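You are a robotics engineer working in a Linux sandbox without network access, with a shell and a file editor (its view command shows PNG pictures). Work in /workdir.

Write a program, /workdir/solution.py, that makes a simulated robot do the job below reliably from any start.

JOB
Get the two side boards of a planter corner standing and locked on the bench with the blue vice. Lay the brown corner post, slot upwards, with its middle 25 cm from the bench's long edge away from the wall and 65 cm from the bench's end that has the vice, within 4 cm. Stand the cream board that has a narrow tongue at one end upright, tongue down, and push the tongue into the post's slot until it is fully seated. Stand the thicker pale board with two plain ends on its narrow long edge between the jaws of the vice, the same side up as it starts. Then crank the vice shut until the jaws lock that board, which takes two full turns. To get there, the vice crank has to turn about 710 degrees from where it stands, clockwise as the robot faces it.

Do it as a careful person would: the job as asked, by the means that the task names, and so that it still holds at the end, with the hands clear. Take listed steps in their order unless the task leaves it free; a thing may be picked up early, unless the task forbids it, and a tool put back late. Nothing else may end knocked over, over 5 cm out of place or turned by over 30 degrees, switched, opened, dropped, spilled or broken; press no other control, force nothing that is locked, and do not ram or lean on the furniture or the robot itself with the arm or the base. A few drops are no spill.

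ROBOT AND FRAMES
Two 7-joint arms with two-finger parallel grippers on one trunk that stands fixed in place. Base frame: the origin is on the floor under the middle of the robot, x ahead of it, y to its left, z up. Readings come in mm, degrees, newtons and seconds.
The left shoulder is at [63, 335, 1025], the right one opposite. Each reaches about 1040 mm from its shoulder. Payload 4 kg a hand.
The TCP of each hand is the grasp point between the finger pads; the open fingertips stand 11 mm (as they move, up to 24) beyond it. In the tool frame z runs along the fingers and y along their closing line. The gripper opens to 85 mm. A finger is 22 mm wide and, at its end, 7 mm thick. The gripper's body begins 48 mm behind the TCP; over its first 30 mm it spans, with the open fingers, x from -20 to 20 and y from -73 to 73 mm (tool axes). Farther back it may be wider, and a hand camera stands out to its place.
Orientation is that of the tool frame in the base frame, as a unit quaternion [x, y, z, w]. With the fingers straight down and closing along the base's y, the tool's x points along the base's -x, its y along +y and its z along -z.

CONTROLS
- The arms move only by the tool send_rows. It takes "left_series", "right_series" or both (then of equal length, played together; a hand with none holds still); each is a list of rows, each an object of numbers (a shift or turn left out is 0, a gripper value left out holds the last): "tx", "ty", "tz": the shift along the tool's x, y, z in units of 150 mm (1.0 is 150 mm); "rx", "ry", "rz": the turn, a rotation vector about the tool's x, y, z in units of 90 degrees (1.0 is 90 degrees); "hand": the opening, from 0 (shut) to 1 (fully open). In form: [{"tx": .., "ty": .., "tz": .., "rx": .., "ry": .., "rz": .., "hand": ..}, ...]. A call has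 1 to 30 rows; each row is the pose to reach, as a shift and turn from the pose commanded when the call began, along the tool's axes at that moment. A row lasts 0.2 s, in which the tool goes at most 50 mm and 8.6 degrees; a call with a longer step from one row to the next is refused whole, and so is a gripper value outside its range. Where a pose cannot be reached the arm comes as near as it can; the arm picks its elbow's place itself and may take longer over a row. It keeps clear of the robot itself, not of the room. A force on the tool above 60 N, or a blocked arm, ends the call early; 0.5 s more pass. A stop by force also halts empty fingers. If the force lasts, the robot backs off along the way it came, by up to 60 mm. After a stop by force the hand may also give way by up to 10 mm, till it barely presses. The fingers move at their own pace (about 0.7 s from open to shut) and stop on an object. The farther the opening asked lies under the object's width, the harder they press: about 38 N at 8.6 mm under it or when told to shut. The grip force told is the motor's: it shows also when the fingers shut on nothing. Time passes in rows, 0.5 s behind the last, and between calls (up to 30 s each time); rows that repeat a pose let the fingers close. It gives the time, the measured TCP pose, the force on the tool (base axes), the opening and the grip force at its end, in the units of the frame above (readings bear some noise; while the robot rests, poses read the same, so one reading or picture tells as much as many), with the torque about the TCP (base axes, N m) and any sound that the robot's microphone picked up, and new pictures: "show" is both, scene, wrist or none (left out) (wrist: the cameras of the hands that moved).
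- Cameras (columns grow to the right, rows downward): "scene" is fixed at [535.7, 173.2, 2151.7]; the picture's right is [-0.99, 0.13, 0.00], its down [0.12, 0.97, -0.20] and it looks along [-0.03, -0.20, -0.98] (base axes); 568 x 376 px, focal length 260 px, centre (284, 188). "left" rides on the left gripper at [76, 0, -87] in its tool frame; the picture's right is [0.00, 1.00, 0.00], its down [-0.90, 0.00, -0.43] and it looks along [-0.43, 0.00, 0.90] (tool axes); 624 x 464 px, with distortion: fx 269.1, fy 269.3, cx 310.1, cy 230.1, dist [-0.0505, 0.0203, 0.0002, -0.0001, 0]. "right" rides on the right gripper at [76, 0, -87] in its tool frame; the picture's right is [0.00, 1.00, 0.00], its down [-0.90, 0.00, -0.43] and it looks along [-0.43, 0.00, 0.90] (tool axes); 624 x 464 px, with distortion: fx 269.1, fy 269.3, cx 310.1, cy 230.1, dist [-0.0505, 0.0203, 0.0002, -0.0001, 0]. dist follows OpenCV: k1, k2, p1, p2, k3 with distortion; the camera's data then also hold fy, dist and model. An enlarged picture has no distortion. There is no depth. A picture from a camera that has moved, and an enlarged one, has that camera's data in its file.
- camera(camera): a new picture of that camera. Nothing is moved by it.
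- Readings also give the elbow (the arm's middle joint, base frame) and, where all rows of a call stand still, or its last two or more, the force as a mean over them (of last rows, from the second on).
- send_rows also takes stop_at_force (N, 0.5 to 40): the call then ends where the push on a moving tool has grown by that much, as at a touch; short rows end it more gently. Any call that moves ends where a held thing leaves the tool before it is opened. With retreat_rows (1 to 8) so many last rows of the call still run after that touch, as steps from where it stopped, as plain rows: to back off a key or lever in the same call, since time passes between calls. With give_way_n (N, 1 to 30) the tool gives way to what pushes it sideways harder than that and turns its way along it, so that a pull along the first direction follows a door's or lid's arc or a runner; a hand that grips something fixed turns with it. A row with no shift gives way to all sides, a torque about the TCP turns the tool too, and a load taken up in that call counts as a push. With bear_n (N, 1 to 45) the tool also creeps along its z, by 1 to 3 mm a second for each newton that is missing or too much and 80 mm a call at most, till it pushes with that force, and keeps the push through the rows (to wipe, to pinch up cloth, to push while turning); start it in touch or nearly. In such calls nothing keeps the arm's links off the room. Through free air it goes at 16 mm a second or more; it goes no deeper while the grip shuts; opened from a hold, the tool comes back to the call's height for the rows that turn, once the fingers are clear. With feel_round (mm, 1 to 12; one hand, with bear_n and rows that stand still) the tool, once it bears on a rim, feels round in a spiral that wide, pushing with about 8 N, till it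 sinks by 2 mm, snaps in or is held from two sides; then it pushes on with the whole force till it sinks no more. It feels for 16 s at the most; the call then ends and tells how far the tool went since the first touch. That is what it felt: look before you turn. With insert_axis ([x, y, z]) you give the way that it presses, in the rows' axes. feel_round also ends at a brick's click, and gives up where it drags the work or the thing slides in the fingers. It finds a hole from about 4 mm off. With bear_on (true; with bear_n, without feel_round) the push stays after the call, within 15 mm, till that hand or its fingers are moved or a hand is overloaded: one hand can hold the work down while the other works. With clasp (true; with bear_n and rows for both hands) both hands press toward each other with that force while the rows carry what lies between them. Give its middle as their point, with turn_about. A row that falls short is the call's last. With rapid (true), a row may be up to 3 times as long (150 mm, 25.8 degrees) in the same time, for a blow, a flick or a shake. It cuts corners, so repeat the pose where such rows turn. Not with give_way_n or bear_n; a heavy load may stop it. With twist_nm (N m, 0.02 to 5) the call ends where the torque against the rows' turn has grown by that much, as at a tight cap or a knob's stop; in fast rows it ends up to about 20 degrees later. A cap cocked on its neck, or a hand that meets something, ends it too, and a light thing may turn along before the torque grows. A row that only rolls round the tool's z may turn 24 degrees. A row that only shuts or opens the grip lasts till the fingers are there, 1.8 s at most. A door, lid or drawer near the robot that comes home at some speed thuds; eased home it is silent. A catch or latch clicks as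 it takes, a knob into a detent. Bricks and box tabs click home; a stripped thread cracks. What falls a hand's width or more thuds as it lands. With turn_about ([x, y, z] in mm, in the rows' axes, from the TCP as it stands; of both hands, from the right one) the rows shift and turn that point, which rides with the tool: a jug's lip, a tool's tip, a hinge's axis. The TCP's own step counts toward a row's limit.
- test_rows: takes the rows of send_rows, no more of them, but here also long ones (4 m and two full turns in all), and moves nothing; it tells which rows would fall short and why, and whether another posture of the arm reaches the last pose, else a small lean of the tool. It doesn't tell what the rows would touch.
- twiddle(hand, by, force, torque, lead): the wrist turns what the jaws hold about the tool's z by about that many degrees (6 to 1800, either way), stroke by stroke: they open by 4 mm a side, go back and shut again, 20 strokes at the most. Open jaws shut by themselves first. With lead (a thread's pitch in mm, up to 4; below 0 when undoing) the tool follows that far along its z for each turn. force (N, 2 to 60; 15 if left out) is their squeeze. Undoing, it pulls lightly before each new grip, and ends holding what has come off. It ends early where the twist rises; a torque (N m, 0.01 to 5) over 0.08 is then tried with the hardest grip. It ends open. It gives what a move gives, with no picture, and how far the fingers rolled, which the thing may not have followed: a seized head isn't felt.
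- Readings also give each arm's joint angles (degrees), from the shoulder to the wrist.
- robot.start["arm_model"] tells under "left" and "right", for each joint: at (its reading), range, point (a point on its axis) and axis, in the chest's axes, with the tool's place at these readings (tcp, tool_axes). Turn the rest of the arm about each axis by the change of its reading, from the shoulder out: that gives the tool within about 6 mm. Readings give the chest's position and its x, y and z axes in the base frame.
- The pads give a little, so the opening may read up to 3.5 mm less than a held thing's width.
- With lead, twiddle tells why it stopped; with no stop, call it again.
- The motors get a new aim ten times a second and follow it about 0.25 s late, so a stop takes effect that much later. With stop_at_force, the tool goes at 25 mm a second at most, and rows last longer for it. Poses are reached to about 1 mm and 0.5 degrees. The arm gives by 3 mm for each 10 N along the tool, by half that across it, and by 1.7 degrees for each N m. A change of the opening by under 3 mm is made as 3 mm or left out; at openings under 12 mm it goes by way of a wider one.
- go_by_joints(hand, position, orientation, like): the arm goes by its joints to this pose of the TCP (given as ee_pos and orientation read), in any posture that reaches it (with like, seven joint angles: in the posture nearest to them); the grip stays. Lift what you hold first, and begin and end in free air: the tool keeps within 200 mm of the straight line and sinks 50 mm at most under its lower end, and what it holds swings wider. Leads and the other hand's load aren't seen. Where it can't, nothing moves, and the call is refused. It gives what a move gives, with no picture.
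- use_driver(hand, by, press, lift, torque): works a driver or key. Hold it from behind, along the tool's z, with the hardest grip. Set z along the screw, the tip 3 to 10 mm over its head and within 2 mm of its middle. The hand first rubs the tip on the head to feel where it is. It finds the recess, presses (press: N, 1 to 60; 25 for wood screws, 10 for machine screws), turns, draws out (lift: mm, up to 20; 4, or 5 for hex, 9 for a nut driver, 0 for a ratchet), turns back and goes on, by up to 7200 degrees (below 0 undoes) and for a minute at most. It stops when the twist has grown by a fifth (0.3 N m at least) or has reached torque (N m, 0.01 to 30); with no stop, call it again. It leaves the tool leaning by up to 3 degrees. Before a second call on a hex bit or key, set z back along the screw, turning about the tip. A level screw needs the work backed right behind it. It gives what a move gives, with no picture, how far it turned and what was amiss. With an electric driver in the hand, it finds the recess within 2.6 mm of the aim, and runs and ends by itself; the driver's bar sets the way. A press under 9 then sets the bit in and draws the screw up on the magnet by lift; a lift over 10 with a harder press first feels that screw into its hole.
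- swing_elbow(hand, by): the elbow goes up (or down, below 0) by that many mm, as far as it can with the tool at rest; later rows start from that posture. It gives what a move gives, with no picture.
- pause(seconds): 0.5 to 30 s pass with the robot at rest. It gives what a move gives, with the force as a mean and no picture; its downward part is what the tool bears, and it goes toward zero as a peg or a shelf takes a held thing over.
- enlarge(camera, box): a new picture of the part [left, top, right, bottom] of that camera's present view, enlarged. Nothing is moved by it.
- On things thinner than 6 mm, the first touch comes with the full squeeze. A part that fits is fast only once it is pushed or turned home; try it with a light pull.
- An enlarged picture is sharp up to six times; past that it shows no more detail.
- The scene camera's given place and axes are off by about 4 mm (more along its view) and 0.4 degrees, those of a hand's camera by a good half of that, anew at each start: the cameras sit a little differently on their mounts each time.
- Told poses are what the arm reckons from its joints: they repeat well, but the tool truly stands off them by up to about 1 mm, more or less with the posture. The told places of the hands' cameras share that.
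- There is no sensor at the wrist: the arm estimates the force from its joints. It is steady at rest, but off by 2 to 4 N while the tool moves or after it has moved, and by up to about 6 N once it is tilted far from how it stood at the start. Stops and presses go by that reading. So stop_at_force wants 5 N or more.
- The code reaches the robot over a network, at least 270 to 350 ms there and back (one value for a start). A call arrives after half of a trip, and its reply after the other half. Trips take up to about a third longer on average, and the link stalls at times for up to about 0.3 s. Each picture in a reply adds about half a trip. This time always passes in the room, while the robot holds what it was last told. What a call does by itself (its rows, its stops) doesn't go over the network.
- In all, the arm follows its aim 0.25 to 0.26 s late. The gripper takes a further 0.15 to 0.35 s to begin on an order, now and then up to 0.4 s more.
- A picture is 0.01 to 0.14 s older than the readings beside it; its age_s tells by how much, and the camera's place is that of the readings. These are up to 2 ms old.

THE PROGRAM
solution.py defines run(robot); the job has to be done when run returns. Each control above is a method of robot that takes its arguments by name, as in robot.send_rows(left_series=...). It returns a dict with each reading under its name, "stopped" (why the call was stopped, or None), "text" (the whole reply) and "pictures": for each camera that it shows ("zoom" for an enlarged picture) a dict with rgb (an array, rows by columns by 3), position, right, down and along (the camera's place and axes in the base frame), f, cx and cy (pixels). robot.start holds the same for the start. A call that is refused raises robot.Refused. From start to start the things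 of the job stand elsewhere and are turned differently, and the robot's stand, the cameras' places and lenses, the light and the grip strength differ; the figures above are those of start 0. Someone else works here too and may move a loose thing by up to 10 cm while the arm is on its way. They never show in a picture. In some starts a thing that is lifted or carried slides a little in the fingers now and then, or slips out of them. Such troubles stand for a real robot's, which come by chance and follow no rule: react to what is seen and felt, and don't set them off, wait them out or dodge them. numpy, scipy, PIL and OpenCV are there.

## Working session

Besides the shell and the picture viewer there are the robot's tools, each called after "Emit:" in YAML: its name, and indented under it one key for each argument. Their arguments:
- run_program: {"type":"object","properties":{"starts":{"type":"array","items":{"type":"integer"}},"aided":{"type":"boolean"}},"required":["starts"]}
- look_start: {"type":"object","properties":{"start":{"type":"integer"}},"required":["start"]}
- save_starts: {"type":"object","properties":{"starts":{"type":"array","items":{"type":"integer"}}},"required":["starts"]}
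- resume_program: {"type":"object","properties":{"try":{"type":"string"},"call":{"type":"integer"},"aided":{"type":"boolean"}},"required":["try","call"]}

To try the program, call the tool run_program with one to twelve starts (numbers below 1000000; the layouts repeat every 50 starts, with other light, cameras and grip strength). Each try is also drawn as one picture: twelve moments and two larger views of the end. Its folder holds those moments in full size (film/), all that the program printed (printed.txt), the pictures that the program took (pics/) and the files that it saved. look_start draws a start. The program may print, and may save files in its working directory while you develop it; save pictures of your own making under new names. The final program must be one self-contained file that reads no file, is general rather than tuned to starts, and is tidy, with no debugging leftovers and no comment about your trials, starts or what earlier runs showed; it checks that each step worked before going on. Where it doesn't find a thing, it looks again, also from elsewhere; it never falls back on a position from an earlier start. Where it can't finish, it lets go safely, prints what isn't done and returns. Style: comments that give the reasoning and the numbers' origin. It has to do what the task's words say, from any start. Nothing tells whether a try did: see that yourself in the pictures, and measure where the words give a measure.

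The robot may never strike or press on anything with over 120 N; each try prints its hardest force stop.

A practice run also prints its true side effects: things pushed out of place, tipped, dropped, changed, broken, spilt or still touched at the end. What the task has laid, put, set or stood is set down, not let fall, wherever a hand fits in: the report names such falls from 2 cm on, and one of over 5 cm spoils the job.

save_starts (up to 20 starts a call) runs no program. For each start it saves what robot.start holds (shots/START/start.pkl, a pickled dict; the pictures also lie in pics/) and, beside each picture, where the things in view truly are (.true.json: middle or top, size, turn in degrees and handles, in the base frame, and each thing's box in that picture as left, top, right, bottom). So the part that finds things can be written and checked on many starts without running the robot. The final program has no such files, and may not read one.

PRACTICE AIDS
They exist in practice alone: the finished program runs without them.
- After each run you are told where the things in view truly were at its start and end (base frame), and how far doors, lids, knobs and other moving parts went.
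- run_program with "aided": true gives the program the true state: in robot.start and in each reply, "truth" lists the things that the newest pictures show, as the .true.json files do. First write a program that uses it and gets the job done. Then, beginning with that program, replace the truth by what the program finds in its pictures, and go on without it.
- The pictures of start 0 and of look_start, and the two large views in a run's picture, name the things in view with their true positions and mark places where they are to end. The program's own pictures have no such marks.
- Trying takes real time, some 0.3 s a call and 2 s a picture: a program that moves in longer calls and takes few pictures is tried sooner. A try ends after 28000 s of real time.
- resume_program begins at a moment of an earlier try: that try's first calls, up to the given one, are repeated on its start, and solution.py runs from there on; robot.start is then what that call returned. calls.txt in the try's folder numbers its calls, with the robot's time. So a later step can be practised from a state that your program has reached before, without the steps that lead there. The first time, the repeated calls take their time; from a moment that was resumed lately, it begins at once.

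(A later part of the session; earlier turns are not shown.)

```bash
cd /workdir; cat src/p8_job.py src/p7_survey.py
```

```text
# ---------------------------------------------------------------------------- the job

ROUNDS = 24         # the job takes four to seven steps, and a fall may add three
NEAR = 65.0         # from here the open fingers are just clear of a part, and take a last look
SHUT_TURN = 710.0   # of the crank, as the job says
LOCKED = 27.0       # N along the handle's way; turning it freely takes half of that at most


class Job(Workplace):

    def __init__(self, robot):
        super().__init__(robot)
        self.first_crank = None     # the crank's angle when it was first gripped
        self.locked = False

    @property
    def turned(self):
        return 0.0 if self.first_crank is None else self.crank - self.first_crank

    def follow(self, part, view, distance, angle):
        if not self.track(part, view, distance, angle):
            raise Trouble(f"the {NAMES[part]} is not where it was")

    def take(self, plan):
        """Come down to the part in two stages, with a look before each, and shut the fingers."""
        arm, part, grip = plan.arm, plan.part, plan.grip

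        def short_of_grasp(*distances):
            return [self.world[part] @ grip.entry @ shift(z=-distance) for distance in distances]

        self.send_out(arm, plan.approach(self.world)[0], plan.posture)
        if arm.feel(*short_of_grasp(HOVER)):
            raise Trouble(f"the hand met something on its way to the {NAMES[part]}")
        self.follow(part, arm.look(), 12, 5)
        if (plan.check(self.world, arm.joints) == np.inf
                or not arm.can_follow([*short_of_grasp(0), *plan.carry[:-1:3], plan.carry[-1], plan.over(0)])):
            raise Trouble(f"the {arm.side} arm can't make that way with the {NAMES[part]}")
        arm.set_fingers(grip.opening)
        if arm.feel(*short_of_grasp(HOVER, NEAR)):
            raise Trouble(f"the hand met something over the {NAMES[part]}")
        self.follow(part, arm.look(), 4, 2)
        if arm.feel(*short_of_grasp(NEAR, 0)):
            raise Trouble(f"the fingers did not get round the {NAMES[part]}")
        arm.set_fingers(0)
        if grip.leans:
            arm.send(line(arm.ordered, self.world[part] @ grip.drawn, 6.0), arm.ordered)
        if not self.holds(plan):
            raise Trouble(f"the fingers shut to {arm.opening:.0f} mm on the {NAMES[part]}")
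        if plan.base is POST:
            # While the part still lies level on the bench, one look tells the hold exactly.
            self.follow(part, arm.look(), 5, 2)
            plan.grip = replace(grip, tool=invert(self.world[part]) @ arm.pose)

    @staticmethod
    def holds(plan):
        """The pads give by up to 3.5 mm."""
        return abs(plan.arm.opening - np.abs(plan.grip.tool[:3, 1]).round() @ plan.part.size) < 5

    def see_held(self, plan):
        """A part can slide and tip between the pads: look how it sits now, and return the view."""
        arm, part = plan.arm, plan.part
        view = arm.look()
        pivot = shift(*place_of(arm.pose) - place_of(plan.held())) @ plan.held()
        spans = (15, 0, 15, 0, 12, 0) if abs(plan.grip.tool[1, 1]) > 0.5 else (15, 15, 0, 0, 0, 12)
        fit = fit_edges(view, part, plan.held(), spans, self.world.around(part), pivot)
        if not self.holds(plan) or fit.support < 0.5:
            raise Trouble(f"the {NAMES[part]} does not sit in the hand as it should")
        plan.grip = replace(plan.grip, tool=invert(fit.pose) @ arm.pose)
        return view

    def see_slot(self, plan, view):
        """Measure the slot in the same picture as the tongue, so that the camera's errors cancel."""
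        before = self.world[POST]
        others = [*self.world.around(TONGUED, POST), (TONGUED, plan.held())]
        fit = fit_edges(view, SLOT, before, level(8, 3), others)
        if fit.support < 0.6:
            raise Trouble("the slot is not to be seen under the tongue")
        self.world.poses[POST] = fit.pose
        plan.goal = fit.pose @ invert(before) @ plan.goal

    @staticmethod
    def set_down(plan):
        """Lower the part until it bears. One that has slid or tipped in the fingers bears early."""
        if not plan.arm.feel(plan.over(-30)) or (plan.base is VICE and plan.height() > 22):
            raise Trouble(f"the {NAMES[plan.part]} does not go down into its place")

    def seat(self, plan):
        """Line the tongue up just over the slot and push it home. If it lands on the rim, try beside."""
        arm, rim = plan.arm, TONGUE_LENGTH + 8
        self.see_held(plan)
        arm.move(plan.over(plan.height()), plan.over(HEADROOM[POST]))
        for beside in ((0, 0), (0, BEVEL), (0, -BEVEL), (BEVEL, 0), (-BEVEL, 0)):
            for _ in range(3):
                arm.feel(plan.over(rim))
                self.see_slot(plan, self.see_held(plan))
                if apart(arm.pose, plan.over(plan.height()))[0] < 1.5:
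                    break
            seated = plan.goal @ shift(0, *beside) @ plan.grip.tool
            way = [shift(z=rim - 3) @ seated, shift(z=-25) @ seated]
            # The tongue may catch on its bevel or rub, so push until that gains no more. The
            # board would slide through the fingers at about 0.7 of their squeeze.
            for _ in range(5):
                before = plan.height()
                arm.feel(*way, force=max(10, arm.squeeze / 2), step=3.0)
                if before - plan.height() < 1 or plan.height() < -2:
                    break
                way = way[-1:]
            if not self.holds(plan):
                break
            if plan.height() < 2.5:
                return
            arm.move(shift(z=rim - plan.height()) @ arm.pose, step=8)
        raise Trouble("the tongue does not go down into the slot")

    def let_go(self, plan):
        """Open the fingers no wider than there is room for, and draw them off."""
        arm = plan.arm
        self.world = self.world.after(plan.part, plan.goal)
        arm.relax()
        arm.set_fingers(plan.part.size[1] + 6 if plan.base is VICE else plan.grip.opening)
        arm.move(arm.pose @ shift(z=-HOVER), step=15)
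        arm.set_fingers(OPEN)

    def transfer(self, plan):
        arm, part = plan.arm, plan.part
        self.take(plan)
        try:
            arm.move(plan.carry[0], step=15)
            arm.move(*plan.carry[1:], step=15 if plan.grip.drags else 45)
            if plan.base is POST:
                self.seat(plan)
            elif not plan.grip.drags:
                self.set_down(plan)
        except Trouble:
            if self.holds(plan):
                self.put_back(plan)
            self.world.poses[part] = plan.held()
            self.world.fallen.add(part)
            raise
        self.let_go(plan)
        self.follow(part, arm.look(), 25, 10)

    @staticmethod
    def put_back(plan):
        """Carry the part back the way it came if that can be done, and lower it until it bears."""
        arm = plan.arm
        if not plan.grip.leans:
            nearest = np.argmin([apart(arm.pose, pose)[0] for pose in plan.carry])
            arm.go(*plan.carry[nearest::-1])
        if Job.holds(plan):
            arm.feel(shift(z=BENCH_Z - arm.pose[2, 3]) @ arm.pose)

    def back_off(self, arm):
        """After a failed step: open, leave along the fingers, and rise."""
        if arm.pose[2, 3] < TRAVEL_Z - 10:
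            arm.relax()
            if arm.squeeze > 10:
                arm.set_fingers(max(arm.opening + 15, 60))
            arm.go(arm.in_reach(arm.pose @ shift(z=-NEAR)), step=15)
            arm.rise()
        arm.set_fingers(OPEN)

    def crank_angle(self, plan, expected):
        """The crank's angle by the hand that holds it, counting the turns as expected."""
        _, y, z = place_of(invert(self.world[VICE]) @ plan.arm.pose @ invert(plan.tool))
        return expected + wrap(np.degrees(np.arctan2(-y, z - CRANK_Z)) - expected)

    def take_handle(self, plan):
        arm, world = plan.arm, self.world
        hover = plan.at(world, self.crank) @ shift(z=-HOVER)
        self.send_out(arm, arm.raised(hover), plan.posture)
        arm.move(hover)
        angle = find_crank([arm.look()], world[VICE])
        if angle is None:
            raise Trouble("the crank's handle is not to be seen under the hand")
        error = wrap(angle - self.crank)
        self.crank += error
        if abs(error) > 20:
            raise Trouble("the crank stands at another angle than the hand was sent to")
        grasp = plan.at(world, self.crank)
        circle = [plan.at(world, self.crank + more) for more in range(0, 361, 45)]
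        if not arm.can_follow(circle):
            raise Trouble(f"the {arm.side} arm can't go round with the crank")
        arm.move(grasp @ shift(z=-NEAR))
        if arm.feel(grasp):
            raise Trouble("the fingers did not get round the crank's handle")
        idle = arm.force
        arm.set_fingers(0)
        if abs(arm.opening - HANDLE_WIDTH) > 5:
            raise Trouble(f"the fingers shut to {arm.opening:.0f} mm on the crank's handle")
        return idle

    def shut_vice(self, plan):
        """Lead the handle round: briskly at first, then in small steps until it goes hard."""
        arm, world = plan.arm, self.world
        idle = self.take_handle(plan)
        led = self.crank = self.crank_angle(plan, self.crank)
        if self.first_crank is None:
            self.first_crank = self.crank

        def lead_on(by):
            angles = np.linspace(led, led + by, int(abs(by) // 8) + 2)[1:]
            arm.send([plan.at(world, angle) for angle in angles], plan.at(world, led))
            now = self.crank = self.crank_angle(plan, led + by)
            if arm.stopped or abs(arm.opening - HANDLE_WIDTH) > 5:
                raise Trouble(f"the hand lost the crank after {self.turned:.0f} degrees")
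            onward = place_of(plan.at(world, now + 1)) - place_of(plan.at(world, now - 1))
            return led + by, (idle - arm.force) @ onward / np.linalg.norm(onward)

        # The force grows by 3 N a degree once the jaws meet the board.
        hard = False
        while not hard and self.turned < SHUT_TURN + 40:
            before = self.turned
            led, resistance = lead_on(np.clip(SHUT_TURN - 12 - self.turned, 3, 90))
            hard = resistance > LOCKED or (resistance > 20 and self.turned - before < 0.5)
        self.locked = hard and self.turned > SHUT_TURN - 25
        arm.relax()
        arm.set_fingers(OPEN)
        arm.move(arm.pose @ shift(z=-HOVER), step=20)
        if not self.locked:
            raise Trouble(f"the vice has not locked after {self.turned:.0f} degrees")

    def undone(self):
        steps = {POST: "lay the post", TONGUED: "seat the tongued board", PLAIN: "stand the plain board in the vice"}
        undone = [step for part, step in steps.items() if not (self.world and in_place(self.world, part))]
        return undone if self.locked else [*undone, "lock the vice"]

    def move_a_part(self, banned):
        """Do the next transfer; return the things whose places are in doubt after it."""
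        plan = plan_next(self.world, self.arms, banned) or (banned and plan_next(self.world, self.arms))
        if not plan:
            raise Trouble(f"no way is left to {self.undone()[0]}")
        attempt = (plan.arm, self.world[plan.part] @ plan.grip.entry, plan.over(0))
        try:
            self.transfer(plan)
            return []
        except Trouble as trouble:
            print(f"Trying again: {trouble}.")
            banned.append(attempt)
            self.back_off(plan.arm)
            return [plan.part, plan.base]

    def turn_the_crank(self, banned):
        if self.crank is None:
            self.look_for_crank()
        plan = plan_cranking(self.world, self.arms, self.crank, self.crank + SHUT_TURN - self.turned, banned)
        if not plan:
            raise Trouble("no way is left to hold the crank")
        try:
            self.shut_vice(plan)
        except Trouble as trouble:
            print(f"Trying again: {trouble}.")
            banned.append(plan)
            self.back_off(plan.arm)

    def work(self):
        """Look, plan one step and do it, until nothing is left. A way that fails yields to others."""
        self.survey()
        banned_transfers, banned_holds = [], []
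        for _ in range(ROUNDS):
            if not self.undone():
                return
            if self.undone() == ["lock the vice"]:
                self.turn_the_crank(banned_holds)
                self.review([])
            else:
                self.review(self.move_a_part(banned_transfers))


def run(robot):
    job = Job(robot)
    try:
        job.work()
    except (Trouble, robot.Refused) as trouble:
        print(f"Giving up: {trouble}.")
        for arm in job.arms:
            with contextlib.suppress(Trouble, robot.Refused):
                job.back_off(arm)
    undone = job.undone()
    print(f"Not done: {', '.join(undone)}." if undone else "The job is done.")


# ---------------------------------------------------------------------------- looking

class Workplace:
    """The robot's two arms and what they know of the bench."""

    def __init__(self, robot):
        self.robot = robot
        self.arms = [Arm(robot, "left"), Arm(robot, "right")]
        self.facing = 0.0               # the way across the bench, once that is known
        self.scene_error = np.zeros(3)
        self.world = None
        self.crank = None

    def park(self, arm):
        """Swing an arm out along the bench's edge, clear of the other arm and the scene camera."""
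        yaw = np.clip(self.facing + 90 * np.sign(arm.shoulder[1]), -130, 130)
        yaw = np.sign(arm.shoulder[1]) * max(90, abs(yaw))
        arm.travel(shift(*arm.shoulder[:2]) @ turn(z=yaw) @ hand_pose(340, 0, TRAVEL_Z, 0, 0))

    def send_out(self, arm, pose, posture=None):
        for other in self.arms:
            if other is not arm:
                self.park(other)
        arm.travel(pose, posture)

    def scene(self):
        for arm in self.arms:
            self.park(arm)
        view = View(self.robot.camera(camera="scene")["pictures"]["scene"])
        view.move(-self.scene_error)
        return view

    def views_of(self, point):
        """Three views of a point by the nearer hand, from places some 20 cm apart."""
        arm = min(self.arms, key=lambda arm: np.linalg.norm(point - arm.shoulder))
        for aside, back in ((0, 60), (20, 120), (-20, 120)):
            self.send_out(arm, arm.viewpoint(point, aside, back))
            yield arm.look()

    def find_vice_roughly(self):
        """In the first picture, else with the arms out of the way, else with the hand cameras."""
        def views():
            yield View(self.robot.start["pictures"]["scene"])
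            yield self.scene()
            for y in (-450, 0, 450):
                yield next(self.views_of(np.array([600, y, BENCH_Z])))

        grid = Grid(shift(z=BENCH_Z), 0, 1000, -900, 900, 7.0)
        for view in views():
            if fit := find_vice(view, grid):
                return fit.pose
        raise Trouble("the vice is nowhere to be seen")

    def survey(self):
        """Find the vice, the bench's edges, the three parts and the room between the rest."""
        vice = self.find_vice_roughly()
        self.facing = heading(vice[:, 0])
        scene = self.scene()
        views = []
        for view in self.views_of(apply(vice, (-60, 60, 0))):
            views.append(view)
            if fit := find_vice(view, Grid(vice, -300, 300, -300, 300, 5.0)):
                break
        else:
            raise Trouble("the hand cameras do not find the vice")
        vice = fit.pose
        # The scene camera is off by up to 15 mm on the bench; the vice shows by how much.
        seen = fit_edges(scene, VICE, vice, level(20, 2))
        if seen.support > 0.6:
            self.scene_error += place_of(seen.pose) - place_of(vice)
            scene.move(place_of(vice) - place_of(seen.pose))

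        # The vice is bolted on square and flush with the front edge; the end is searched widely.
        bench = vice @ shift(VICE_BASE[0], -200)
        support = 0
        for view, spans in ((scene, (30, 90, 0, 0, 0, 3)), (views[-1], (10, 90, 0, 0, 0, 0.2))):
            fit = fit_edges(view, BENCH, bench, spans, [(VICE, vice)], pivot=vice)
            if fit.support > 0.5:
                bench, support = fit.pose, fit.support
        if not support:
            raise Trouble("the bench's edges are not to be seen")

        self.crank = find_crank([scene, *views], vice)
        self.world = World(Clutter(bench), {BENCH: bench, VICE: vice, CRANK_SWEEP: vice,
                                            **{arm.column: shift(*arm.shoulder) for arm in self.arms}})
        for part in NAMES:
            self.find(part, scene, views)
        for view in (scene, *views):
            self.world.clutter.carve(view, self.world.around())

    def look_for_crank(self):
        """For a handle that the survey's pictures did not show: look from right over it."""
        vice = self.world[VICE]
        self.crank = find_crank([self.scene(), *self.views_of(place_of(handle_pose(vice, 0)))], vice)
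        if self.crank is None:
            raise Trouble("the crank's handle is nowhere to be seen")

    def spot(self, part, view, near=None):
        """Look for a lying part in a view: within 20 cm of a pose, or all over the bench."""
        bench = self.world[BENCH]
        if near is None:
            grid = Grid(bench, -150, BENCH_DEPTH, 0, 1700, 6.0)
        else:
            grid = Grid(shift(*near[:2, 3], BENCH_Z), -330, 330, -330, 330, 5.0)
        fit = find_part(view, part, bench, grid, self.world.around(part))
        return fit.pose if fit else None

    def hints(self, part, scene):
        """Where a part seems to lie: by the scene picture, then by hand views along the bench."""
        yield self.spot(part, scene)
        for along in (450, 800, 1150):
            for view in self.views_of(apply(self.world[BENCH], (280, along, 0))):
                yield self.spot(part, view)

    def find(self, part, scene, views):
        """Find a part that lies as at the start, and make sure of it from close by."""
        for hint in self.hints(part, scene):
            for view in () if hint is None else self.views_of(place_of(hint)):
                views.append(view)
                if (pose := self.spot(part, view, hint)) is not None:
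                    self.world.poses[part] = pose
                    return
        raise Trouble(f"the {NAMES[part]} is nowhere to be seen")

    def track(self, part, view, distance=12, angle=5):
        """Correct a part's pose by a hand camera's view; False if it is not within those spans."""
        pose, others = self.world[part], self.world.around(part)
        if part is not POST and in_place(self.world, part):
            # Slot and jaws fix the place better than one picture does; it only has to be there.
            return fit_edges(view, part, pose, level(6, 3), others).support > 0.45
        if not on_bench(part, pose):
            search = PoseSearch([view], part, self.world[BENCH], others)
            pose = settled(part, search.refine(pose[None].repeat(8, 0), (6, 4, 3))[0])
        fit = fit_edges(view, part, pose, level(distance, angle), others)
        # Only a part that lies flat can be shifted lengthwise, which its ends alone would show.
        if fit.support < 0.5 or (fit.ends < 0.3 and lies_flat(part, pose)):
            return False
        self.world.poses[part] = fit.pose
        return True

    def search_round(self, part, hint):
        """The part's likeliest pose near a hint, however it rests: its score, the pose, and a view of it."""
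        views = list(self.views_of(place_of(hint)))
        search = PoseSearch(views, part, self.world[BENCH], self.world.around(part))
        lying = [pose for view in views[:2] if (pose := self.spot(part, view, hint)) is not None]
        pose, score = search.refine(np.array([*lying, *search.guesses(place_of(hint))]), (10, 8, 6, 4, 3, 2.5, 2.5))
        return score, pose, views[0]

    def find_again(self, part, scene):
        """Find a part that has been moved or has fallen."""
        last = self.world[part]
        if in_place(self.world, part) and any(self.track(part, view) for view in self.views_of(place_of(last))):
            return
        del self.world.poses[part]
        # A part mostly scores over 0.7, and the best of what merely looks like it 0.6. A score in
        # between counts only once the whole bench has shown nothing better.
        found = []
        for hint in itertools.chain([last], self.hints(part, scene)):
            if hint is not None:
                found.append(self.search_round(part, hint))
                if found[-1][0] > 0.66:
                    break
        score, pose, view = max(found, key=lambda each: each[0])
        if score < 0.58:
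            raise Trouble(f"the {NAMES[part]} is nowhere to be seen")
        # Top and bottom look alike. The top is still up, or points the way the part toppled.
        away = (place_of(pose) - place_of(last)) * (1, 1, 0)
        if pose[:3, 2] @ (last[:3, 2] + away / (2 * np.linalg.norm(away) + 1)) < 0:
            pose = pose @ turn(x=180)
        self.world.poses[part] = settled(part, pose)
        self.track(part, view, 8, 3)

    def review(self, doubted):
        """Check in a scene picture that the loose parts lie where they did; else find them anew."""
        scene = self.scene()
        for part in NAMES:
            pose = self.world[part]
            moved = part in doubted
            if not moved and on_bench(part, pose) and abs(pose[2, 2]) > 0.5:
                seen = self.spot(part, scene, pose)
                moved = (seen is None or apart(seen, pose)[0] > 20
                         or abs(wrap(heading(seen[:, 0]) - heading(pose[:, 0]), 180)) > 8)
            if moved:
                self.find_again(part, scene)
```

```bash
cd /workdir; cat src/p5_arm.py
```

```text
# ---------------------------------------------------------------------------- the arms

# Free travel happens with the TCP this high. It may sink by 50 mm there, and the tallest thing
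# is the seated board, at 225 mm over the bench.
TRAVEL_Z = BENCH_Z + 370
HAND_LENGTH = 310.0     # from the wrist to the TCP
WRIST_REACH = 730.0     # from the shoulder to the wrist, stretched
LINK_RADIUS = 55.0


class Trouble(Exception):
    """A step failed in a way that a new look and a new plan may mend."""


def hand_pose(x, y, z, yaw, tilt):
    """Fingers down, then tilted toward yaw. The camera is on the side that yaw points to."""
    return shift(x, y, z) @ turn(z=yaw) @ turn(x=180) @ turn(y=tilt)


class Chain:
    """An arm's joints. Rows move them by the least change, which is foreseen here."""

    def __init__(self, start, side):
        model = start["arm_model"][side]
        chest = shift(*start["chest position"])
        chest[:3, :3] = np.transpose(start["chest axes"])
        tool = shift(*model["tcp"])
        tool[:3, :3] = Rotation.from_matrix(np.transpose(model["tool_axes"])).as_matrix()
        self.tool = chest @ tool
        self.zero = np.array(model["at"], float)
        self.low, self.high = np.transpose(model["range"])
        self.points = apply(chest, model["point"])
        self.axes = np.array(model["axis"]) @ chest[:3, :3].T
        self.axes /= np.linalg.norm(self.axes, axis=1)[:, None]
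        self.twists = np.zeros((7, 4, 4))
        self.twists[:, :3, :3] = np.cross(np.eye(3), self.axes[:, None])
        self.twists[:, :3, 3] = np.cross(self.points, self.axes)
        self.squares = self.twists @ self.twists
        self.shoulder = np.array([*self.points[0, :2], self.points[1, 2]])
        self.column = Shape([(-55, 55, -55, 55, -300, 400)])    # its base and upright upper arm
        self.solved = {}

    def forward(self, joints):
        """For rows of joint angles: the tool's pose, and each joint's point and axis."""
        angles = np.radians(joints - self.zero)[..., None, None]
        frames = np.eye(4) + np.sin(angles) * self.twists + (1 - np.cos(angles)) * self.squares
        for k in range(1, 7):
            frames[:, k] = frames[:, k - 1] @ frames[:, k]
        turns = frames[..., :3, :3]
        points = (turns @ self.points[..., None])[..., 0] + frames[..., :3, 3]
        return frames[:, 6] @ self.tool, points, (turns @ self.axes[..., None])[..., 0]

    def settle(self, joints, pose, rounds):
        """Damped least squares toward a pose; the joints, and whether each row got there."""
        for _ in range(rounds):
            tool, points, axes = self.forward(joints)
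            rest = pose[:3, :3] @ tool[:, :3, :3].transpose(0, 2, 1)
            error = np.hstack([(place_of(pose) - tool[:, :3, 3]) / HAND_LENGTH,
                               (rest - rest.transpose(0, 2, 1))[:, [2, 0, 1], [1, 2, 0]] / 2])
            levers = (tool[:, None, :3, 3] - points) / HAND_LENGTH
            slopes = np.concatenate([np.cross(axes, levers), axes], 2)
            normal = slopes.transpose(0, 2, 1) @ slopes + 1e-3 * np.eye(6)
            step = np.degrees(slopes @ np.linalg.solve(normal, error[..., None]))[..., 0]
            step /= np.maximum(1, np.abs(step).max(1, keepdims=True) / 25)
            joints = np.clip(joints + step, self.low, self.high)
        return joints, (np.linalg.norm(error, axis=1) < 0.02) & (np.trace(rest, axis1=1, axis2=2) > 2)

    def postures(self, pose):
        """Elbow-up postures that reach a pose, with the elbow swung more or less to a side."""
        key = pose.round(2).tobytes()
        if key not in self.solved:
            toward = self.axes[0, 2] * heading(apply(pose, (0, 0, -HAND_LENGTH)) - self.shoulder)
            seeds = [(toward - swing, 25, swing, 75, 0, 60, roll)
                     for swing in (0, -35, 35, -70, 70) for roll in (-120, 0, 120)]
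            joints, reached = self.settle(np.array(seeds, float), pose, 14)
            self.solved[key] = joints[reached]
        return self.solved[key]

    def trace(self, joints, poses):
        """Follow the poses from several postures; the tracks of those that get through."""
        tracks = np.empty((len(joints), 0, 7))
        for pose in poses:
            if not len(joints):
                break
            moved, reached = self.settle(joints, pose, 3)
            # At a limit, or where a joint has to race, the real arm leaves the foreseen way.
            reached &= (self.room(moved).min(1) > 3) & (np.abs(moved - joints).max(1) < 45)
            joints = moved[reached]
            tracks = np.concatenate([tracks[reached], joints[:, None]], 1)
        return tracks

    def room(self, joints):
        return np.minimum(joints - self.low, self.high - joints)

    def spine(self, track):
        """Points along the links from the upper arm to the hand, for each posture of a track."""
        tool, points, _ = self.forward(track)
        ends = [points[:, 1], points[:, 3], points[:, 5], tool[:, :3, 3] - 200 * tool[:, :3, 2]]
        return np.vstack([a + share * (b - a) for a, b in zip(ends, ends[1:])
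                          for share in (0.4, 0.6, 0.8, 1)])

    def stretch(self, pose):
        return np.linalg.norm(apply(pose, (0, 0, -HAND_LENGTH)) - self.shoulder)

    def reaches(self, pose):
        return 260 < self.stretch(pose) < WRIST_REACH - 6 and len(self.postures(pose)) > 0

    def in_reach(self, pose):
        """The pose, moved level as little as it takes for the elbow to be well inside its range."""
        wrist = apply(pose, (0, 0, -HAND_LENGTH)) - self.shoulder
        radius = np.hypot(*wrist[:2])
        limits = np.sqrt(np.maximum(np.square((290, WRIST_REACH - 15)) - wrist[2] ** 2, 0))
        return shift(*wrist[:2] * (np.clip(radius, *limits) / radius - 1)) @ pose

    def raised(self, pose):
        """An easy pose at travel height over this one, with the hand rolled the same way."""
        offset = pose[:2, 3] - self.shoulder[:2]
        yaw, radius = heading(offset), np.clip(np.linalg.norm(offset), 400, 580)
        roll = heading(pose[:, 1]) + 90 - yaw
        return (shift(*self.shoulder[:2]) @ turn(z=yaw) @ hand_pose(radius, 0, TRAVEL_Z, 0, 25)
                @ turn(z=-roll))


class Arm(Chain):
    """One arm of the robot, with its latest readings and its camera."""

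    def __init__(self, robot, side):
        super().__init__(robot.start, side)
        self.robot, self.side = robot, side
        self.read(robot.start)
        self.ordered = self.pose
        self.mount = invert(self.pose) @ camera_pose(robot.start["pictures"][side])
        self.errors = []

    def read(self, reply):
        def get(name):
            return reply[f"{self.side}_{name}"]

        self.pose = shift(*get("ee_pos"))
        self.pose[:3, :3] = Rotation.from_quat(get("orientation")).as_matrix()
        self.joints = np.array(get("joint angles"), float)
        self.force = np.array(get("ft_force"), float)
        self.opening = get("gripper_width")
        self.squeeze = get("gripper_force")
        self.stopped = reply.get("stopped")
        return reply

    def series(self, poses, base):
        steps = [invert(base) @ pose for pose in poses]
        return {f"{self.side}_series": [
            dict(zip(("tx", "ty", "tz", "rx", "ry", "rz"), map(float, (*place_of(step) / 150, *turn_of(step) / 90))))
            for step in steps]}

    def send(self, poses, base, **options):
        """One call. The robot counts its rows from the pose last ordered, which base stands for."""
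        try:
            self.read(self.robot.send_rows(**self.series(poses, base), **options))
        except self.robot.Refused as refusal:
            raise Trouble(f"the robot refused a move ({refusal})") from refusal
        self.ordered = self.pose if self.stopped else self.ordered @ invert(base) @ poses[-1]

    def relax(self):
        """The arm is soft, about 1.2 N a mm: take the order back to where the hand really is."""
        if np.greater(apart(self.ordered, self.pose), (2, 1)).any():
            self.send(line(self.ordered, self.pose)[:30], self.ordered)
        self.ordered = self.pose

    def go(self, *waypoints, step=30.0, **options):
        """Move through the waypoints in straight lines; False if the hand did not get through."""
        poses = through([self.pose, *waypoints], step)
        while poses:
            batch, poses = poses[:30], poses[30:]
            self.send(batch, self.pose, **options)
            if not self.stopped and np.greater(apart(self.pose, batch[-1]), (8, 3)).any():
                self.relax()
                self.stopped = "it fell short"
            if self.stopped:
                return False
        return True

    def move(self, *waypoints, step=30.0):
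        """Move through what should be free air."""
        if not self.go(*waypoints, step=step):
            raise Trouble(f"the {self.side} hand was stopped ({self.stopped})")

    def feel(self, *waypoints, force=10, step=5.0):
        """Move slowly; True if the hand or its load touched something on the way.

        The force reading is off by up to 4 N in motion, so a touch is 10 N.
        """
        return not self.go(*waypoints, step=step, stop_at_force=force)

    def can_follow(self, waypoints):
        """The robot's own verdict, which knows its body better than the chain does."""
        poses = through([self.pose, *waypoints], 100.0, 25.0)[:30]
        reply = self.robot.test_rows(**self.series(poses, self.pose))
        return not reply.get(f"{self.side} hand would fall short")

    def set_fingers(self, opening):
        self.read(self.robot.send_rows(**{f"{self.side}_series": [{"hand": min(1.0, opening / OPEN)}]}))

    def rise(self):
        if self.pose[2, 3] < TRAVEL_Z - 10 and not self.go(self.raised(self.pose)):
            raise Trouble(f"the {self.side} hand met something on its way up")

    def travel(self, pose, posture=None):
        """Go by the joints to a raised pose. A long swing is made in stages that keep high."""
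        self.rise()
        posture = self.postures(pose)[0] if posture is None else posture
        if np.abs(posture - self.joints).max() < 3:
            return
        for stages in (1, 2, 4):
            try:
                for joints in np.linspace(self.joints, posture, stages + 1)[1:]:
                    aim = self.forward(joints[None])[0][0]
                    aim[2, 3] = max(aim[2, 3], TRAVEL_Z)
                    self.read(self.robot.go_by_joints(
                        hand=self.side, position=place_of(aim).tolist(), like=joints.tolist(),
                        orientation=Rotation.from_matrix(aim[:3, :3]).as_quat().tolist()))
                    self.ordered = self.pose
                break
            except self.robot.Refused:
                continue
        if apart(self.pose, pose)[0] > 10:
            raise Trouble(f"the {self.side} arm found no way to its next place")

    def look(self):
        """A new picture, and the tool's pose at its moment.

        The camera sits some 2 mm and 0.3 degrees off its told place, and the post leaves only
        2.5 mm on either side, so every sight of the open fingertips is used to correct that.
        """
        picture = self.robot.camera(camera=self.side)["pictures"][self.side]
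        told = camera_pose(picture)
        self.pose = told @ invert(self.mount)
        if self.opening > OPEN - 1:
            fit = fit_edges(View(picture), FINGERTIPS, self.pose, (7, 7, 7, 0, 0, 1.5), pivot=told)
            if fit.support > 0.7:
                error = invert(told) @ self.pose @ invert(fit.pose) @ told
                self.errors.append([*place_of(error), *turn_of(error)])
        error = np.median(self.errors or [np.zeros(6)], 0)
        hand = [(PALM, self.pose), (fingers(round(min(self.opening, OPEN))), self.pose)]
        return View(picture, shift(*error[:3]) @ turn(*error[3:]), hand)

    def viewpoint(self, target, aside=0.0, back=60.0):
        """A raised pose from which the camera looks at a point of the bench."""
        toward = target[:2] - self.shoulder[:2]
        yaw = heading(toward) + aside
        radius = np.clip(np.linalg.norm(toward) - back, 320, 620)
        x, y = self.shoulder[:2] + radius * np.array([np.cos(np.radians(yaw)), np.sin(np.radians(yaw))])
        # The camera looks 25 degrees below the fingers, from about 110 mm over the TCP.
        beyond = np.linalg.norm(toward) - radius - 30
        tilt = 25 + np.degrees(np.arctan2(beyond, TRAVEL_Z + 110 - BENCH_Z))
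        return hand_pose(x, y, TRAVEL_Z, yaw - aside, tilt)
```

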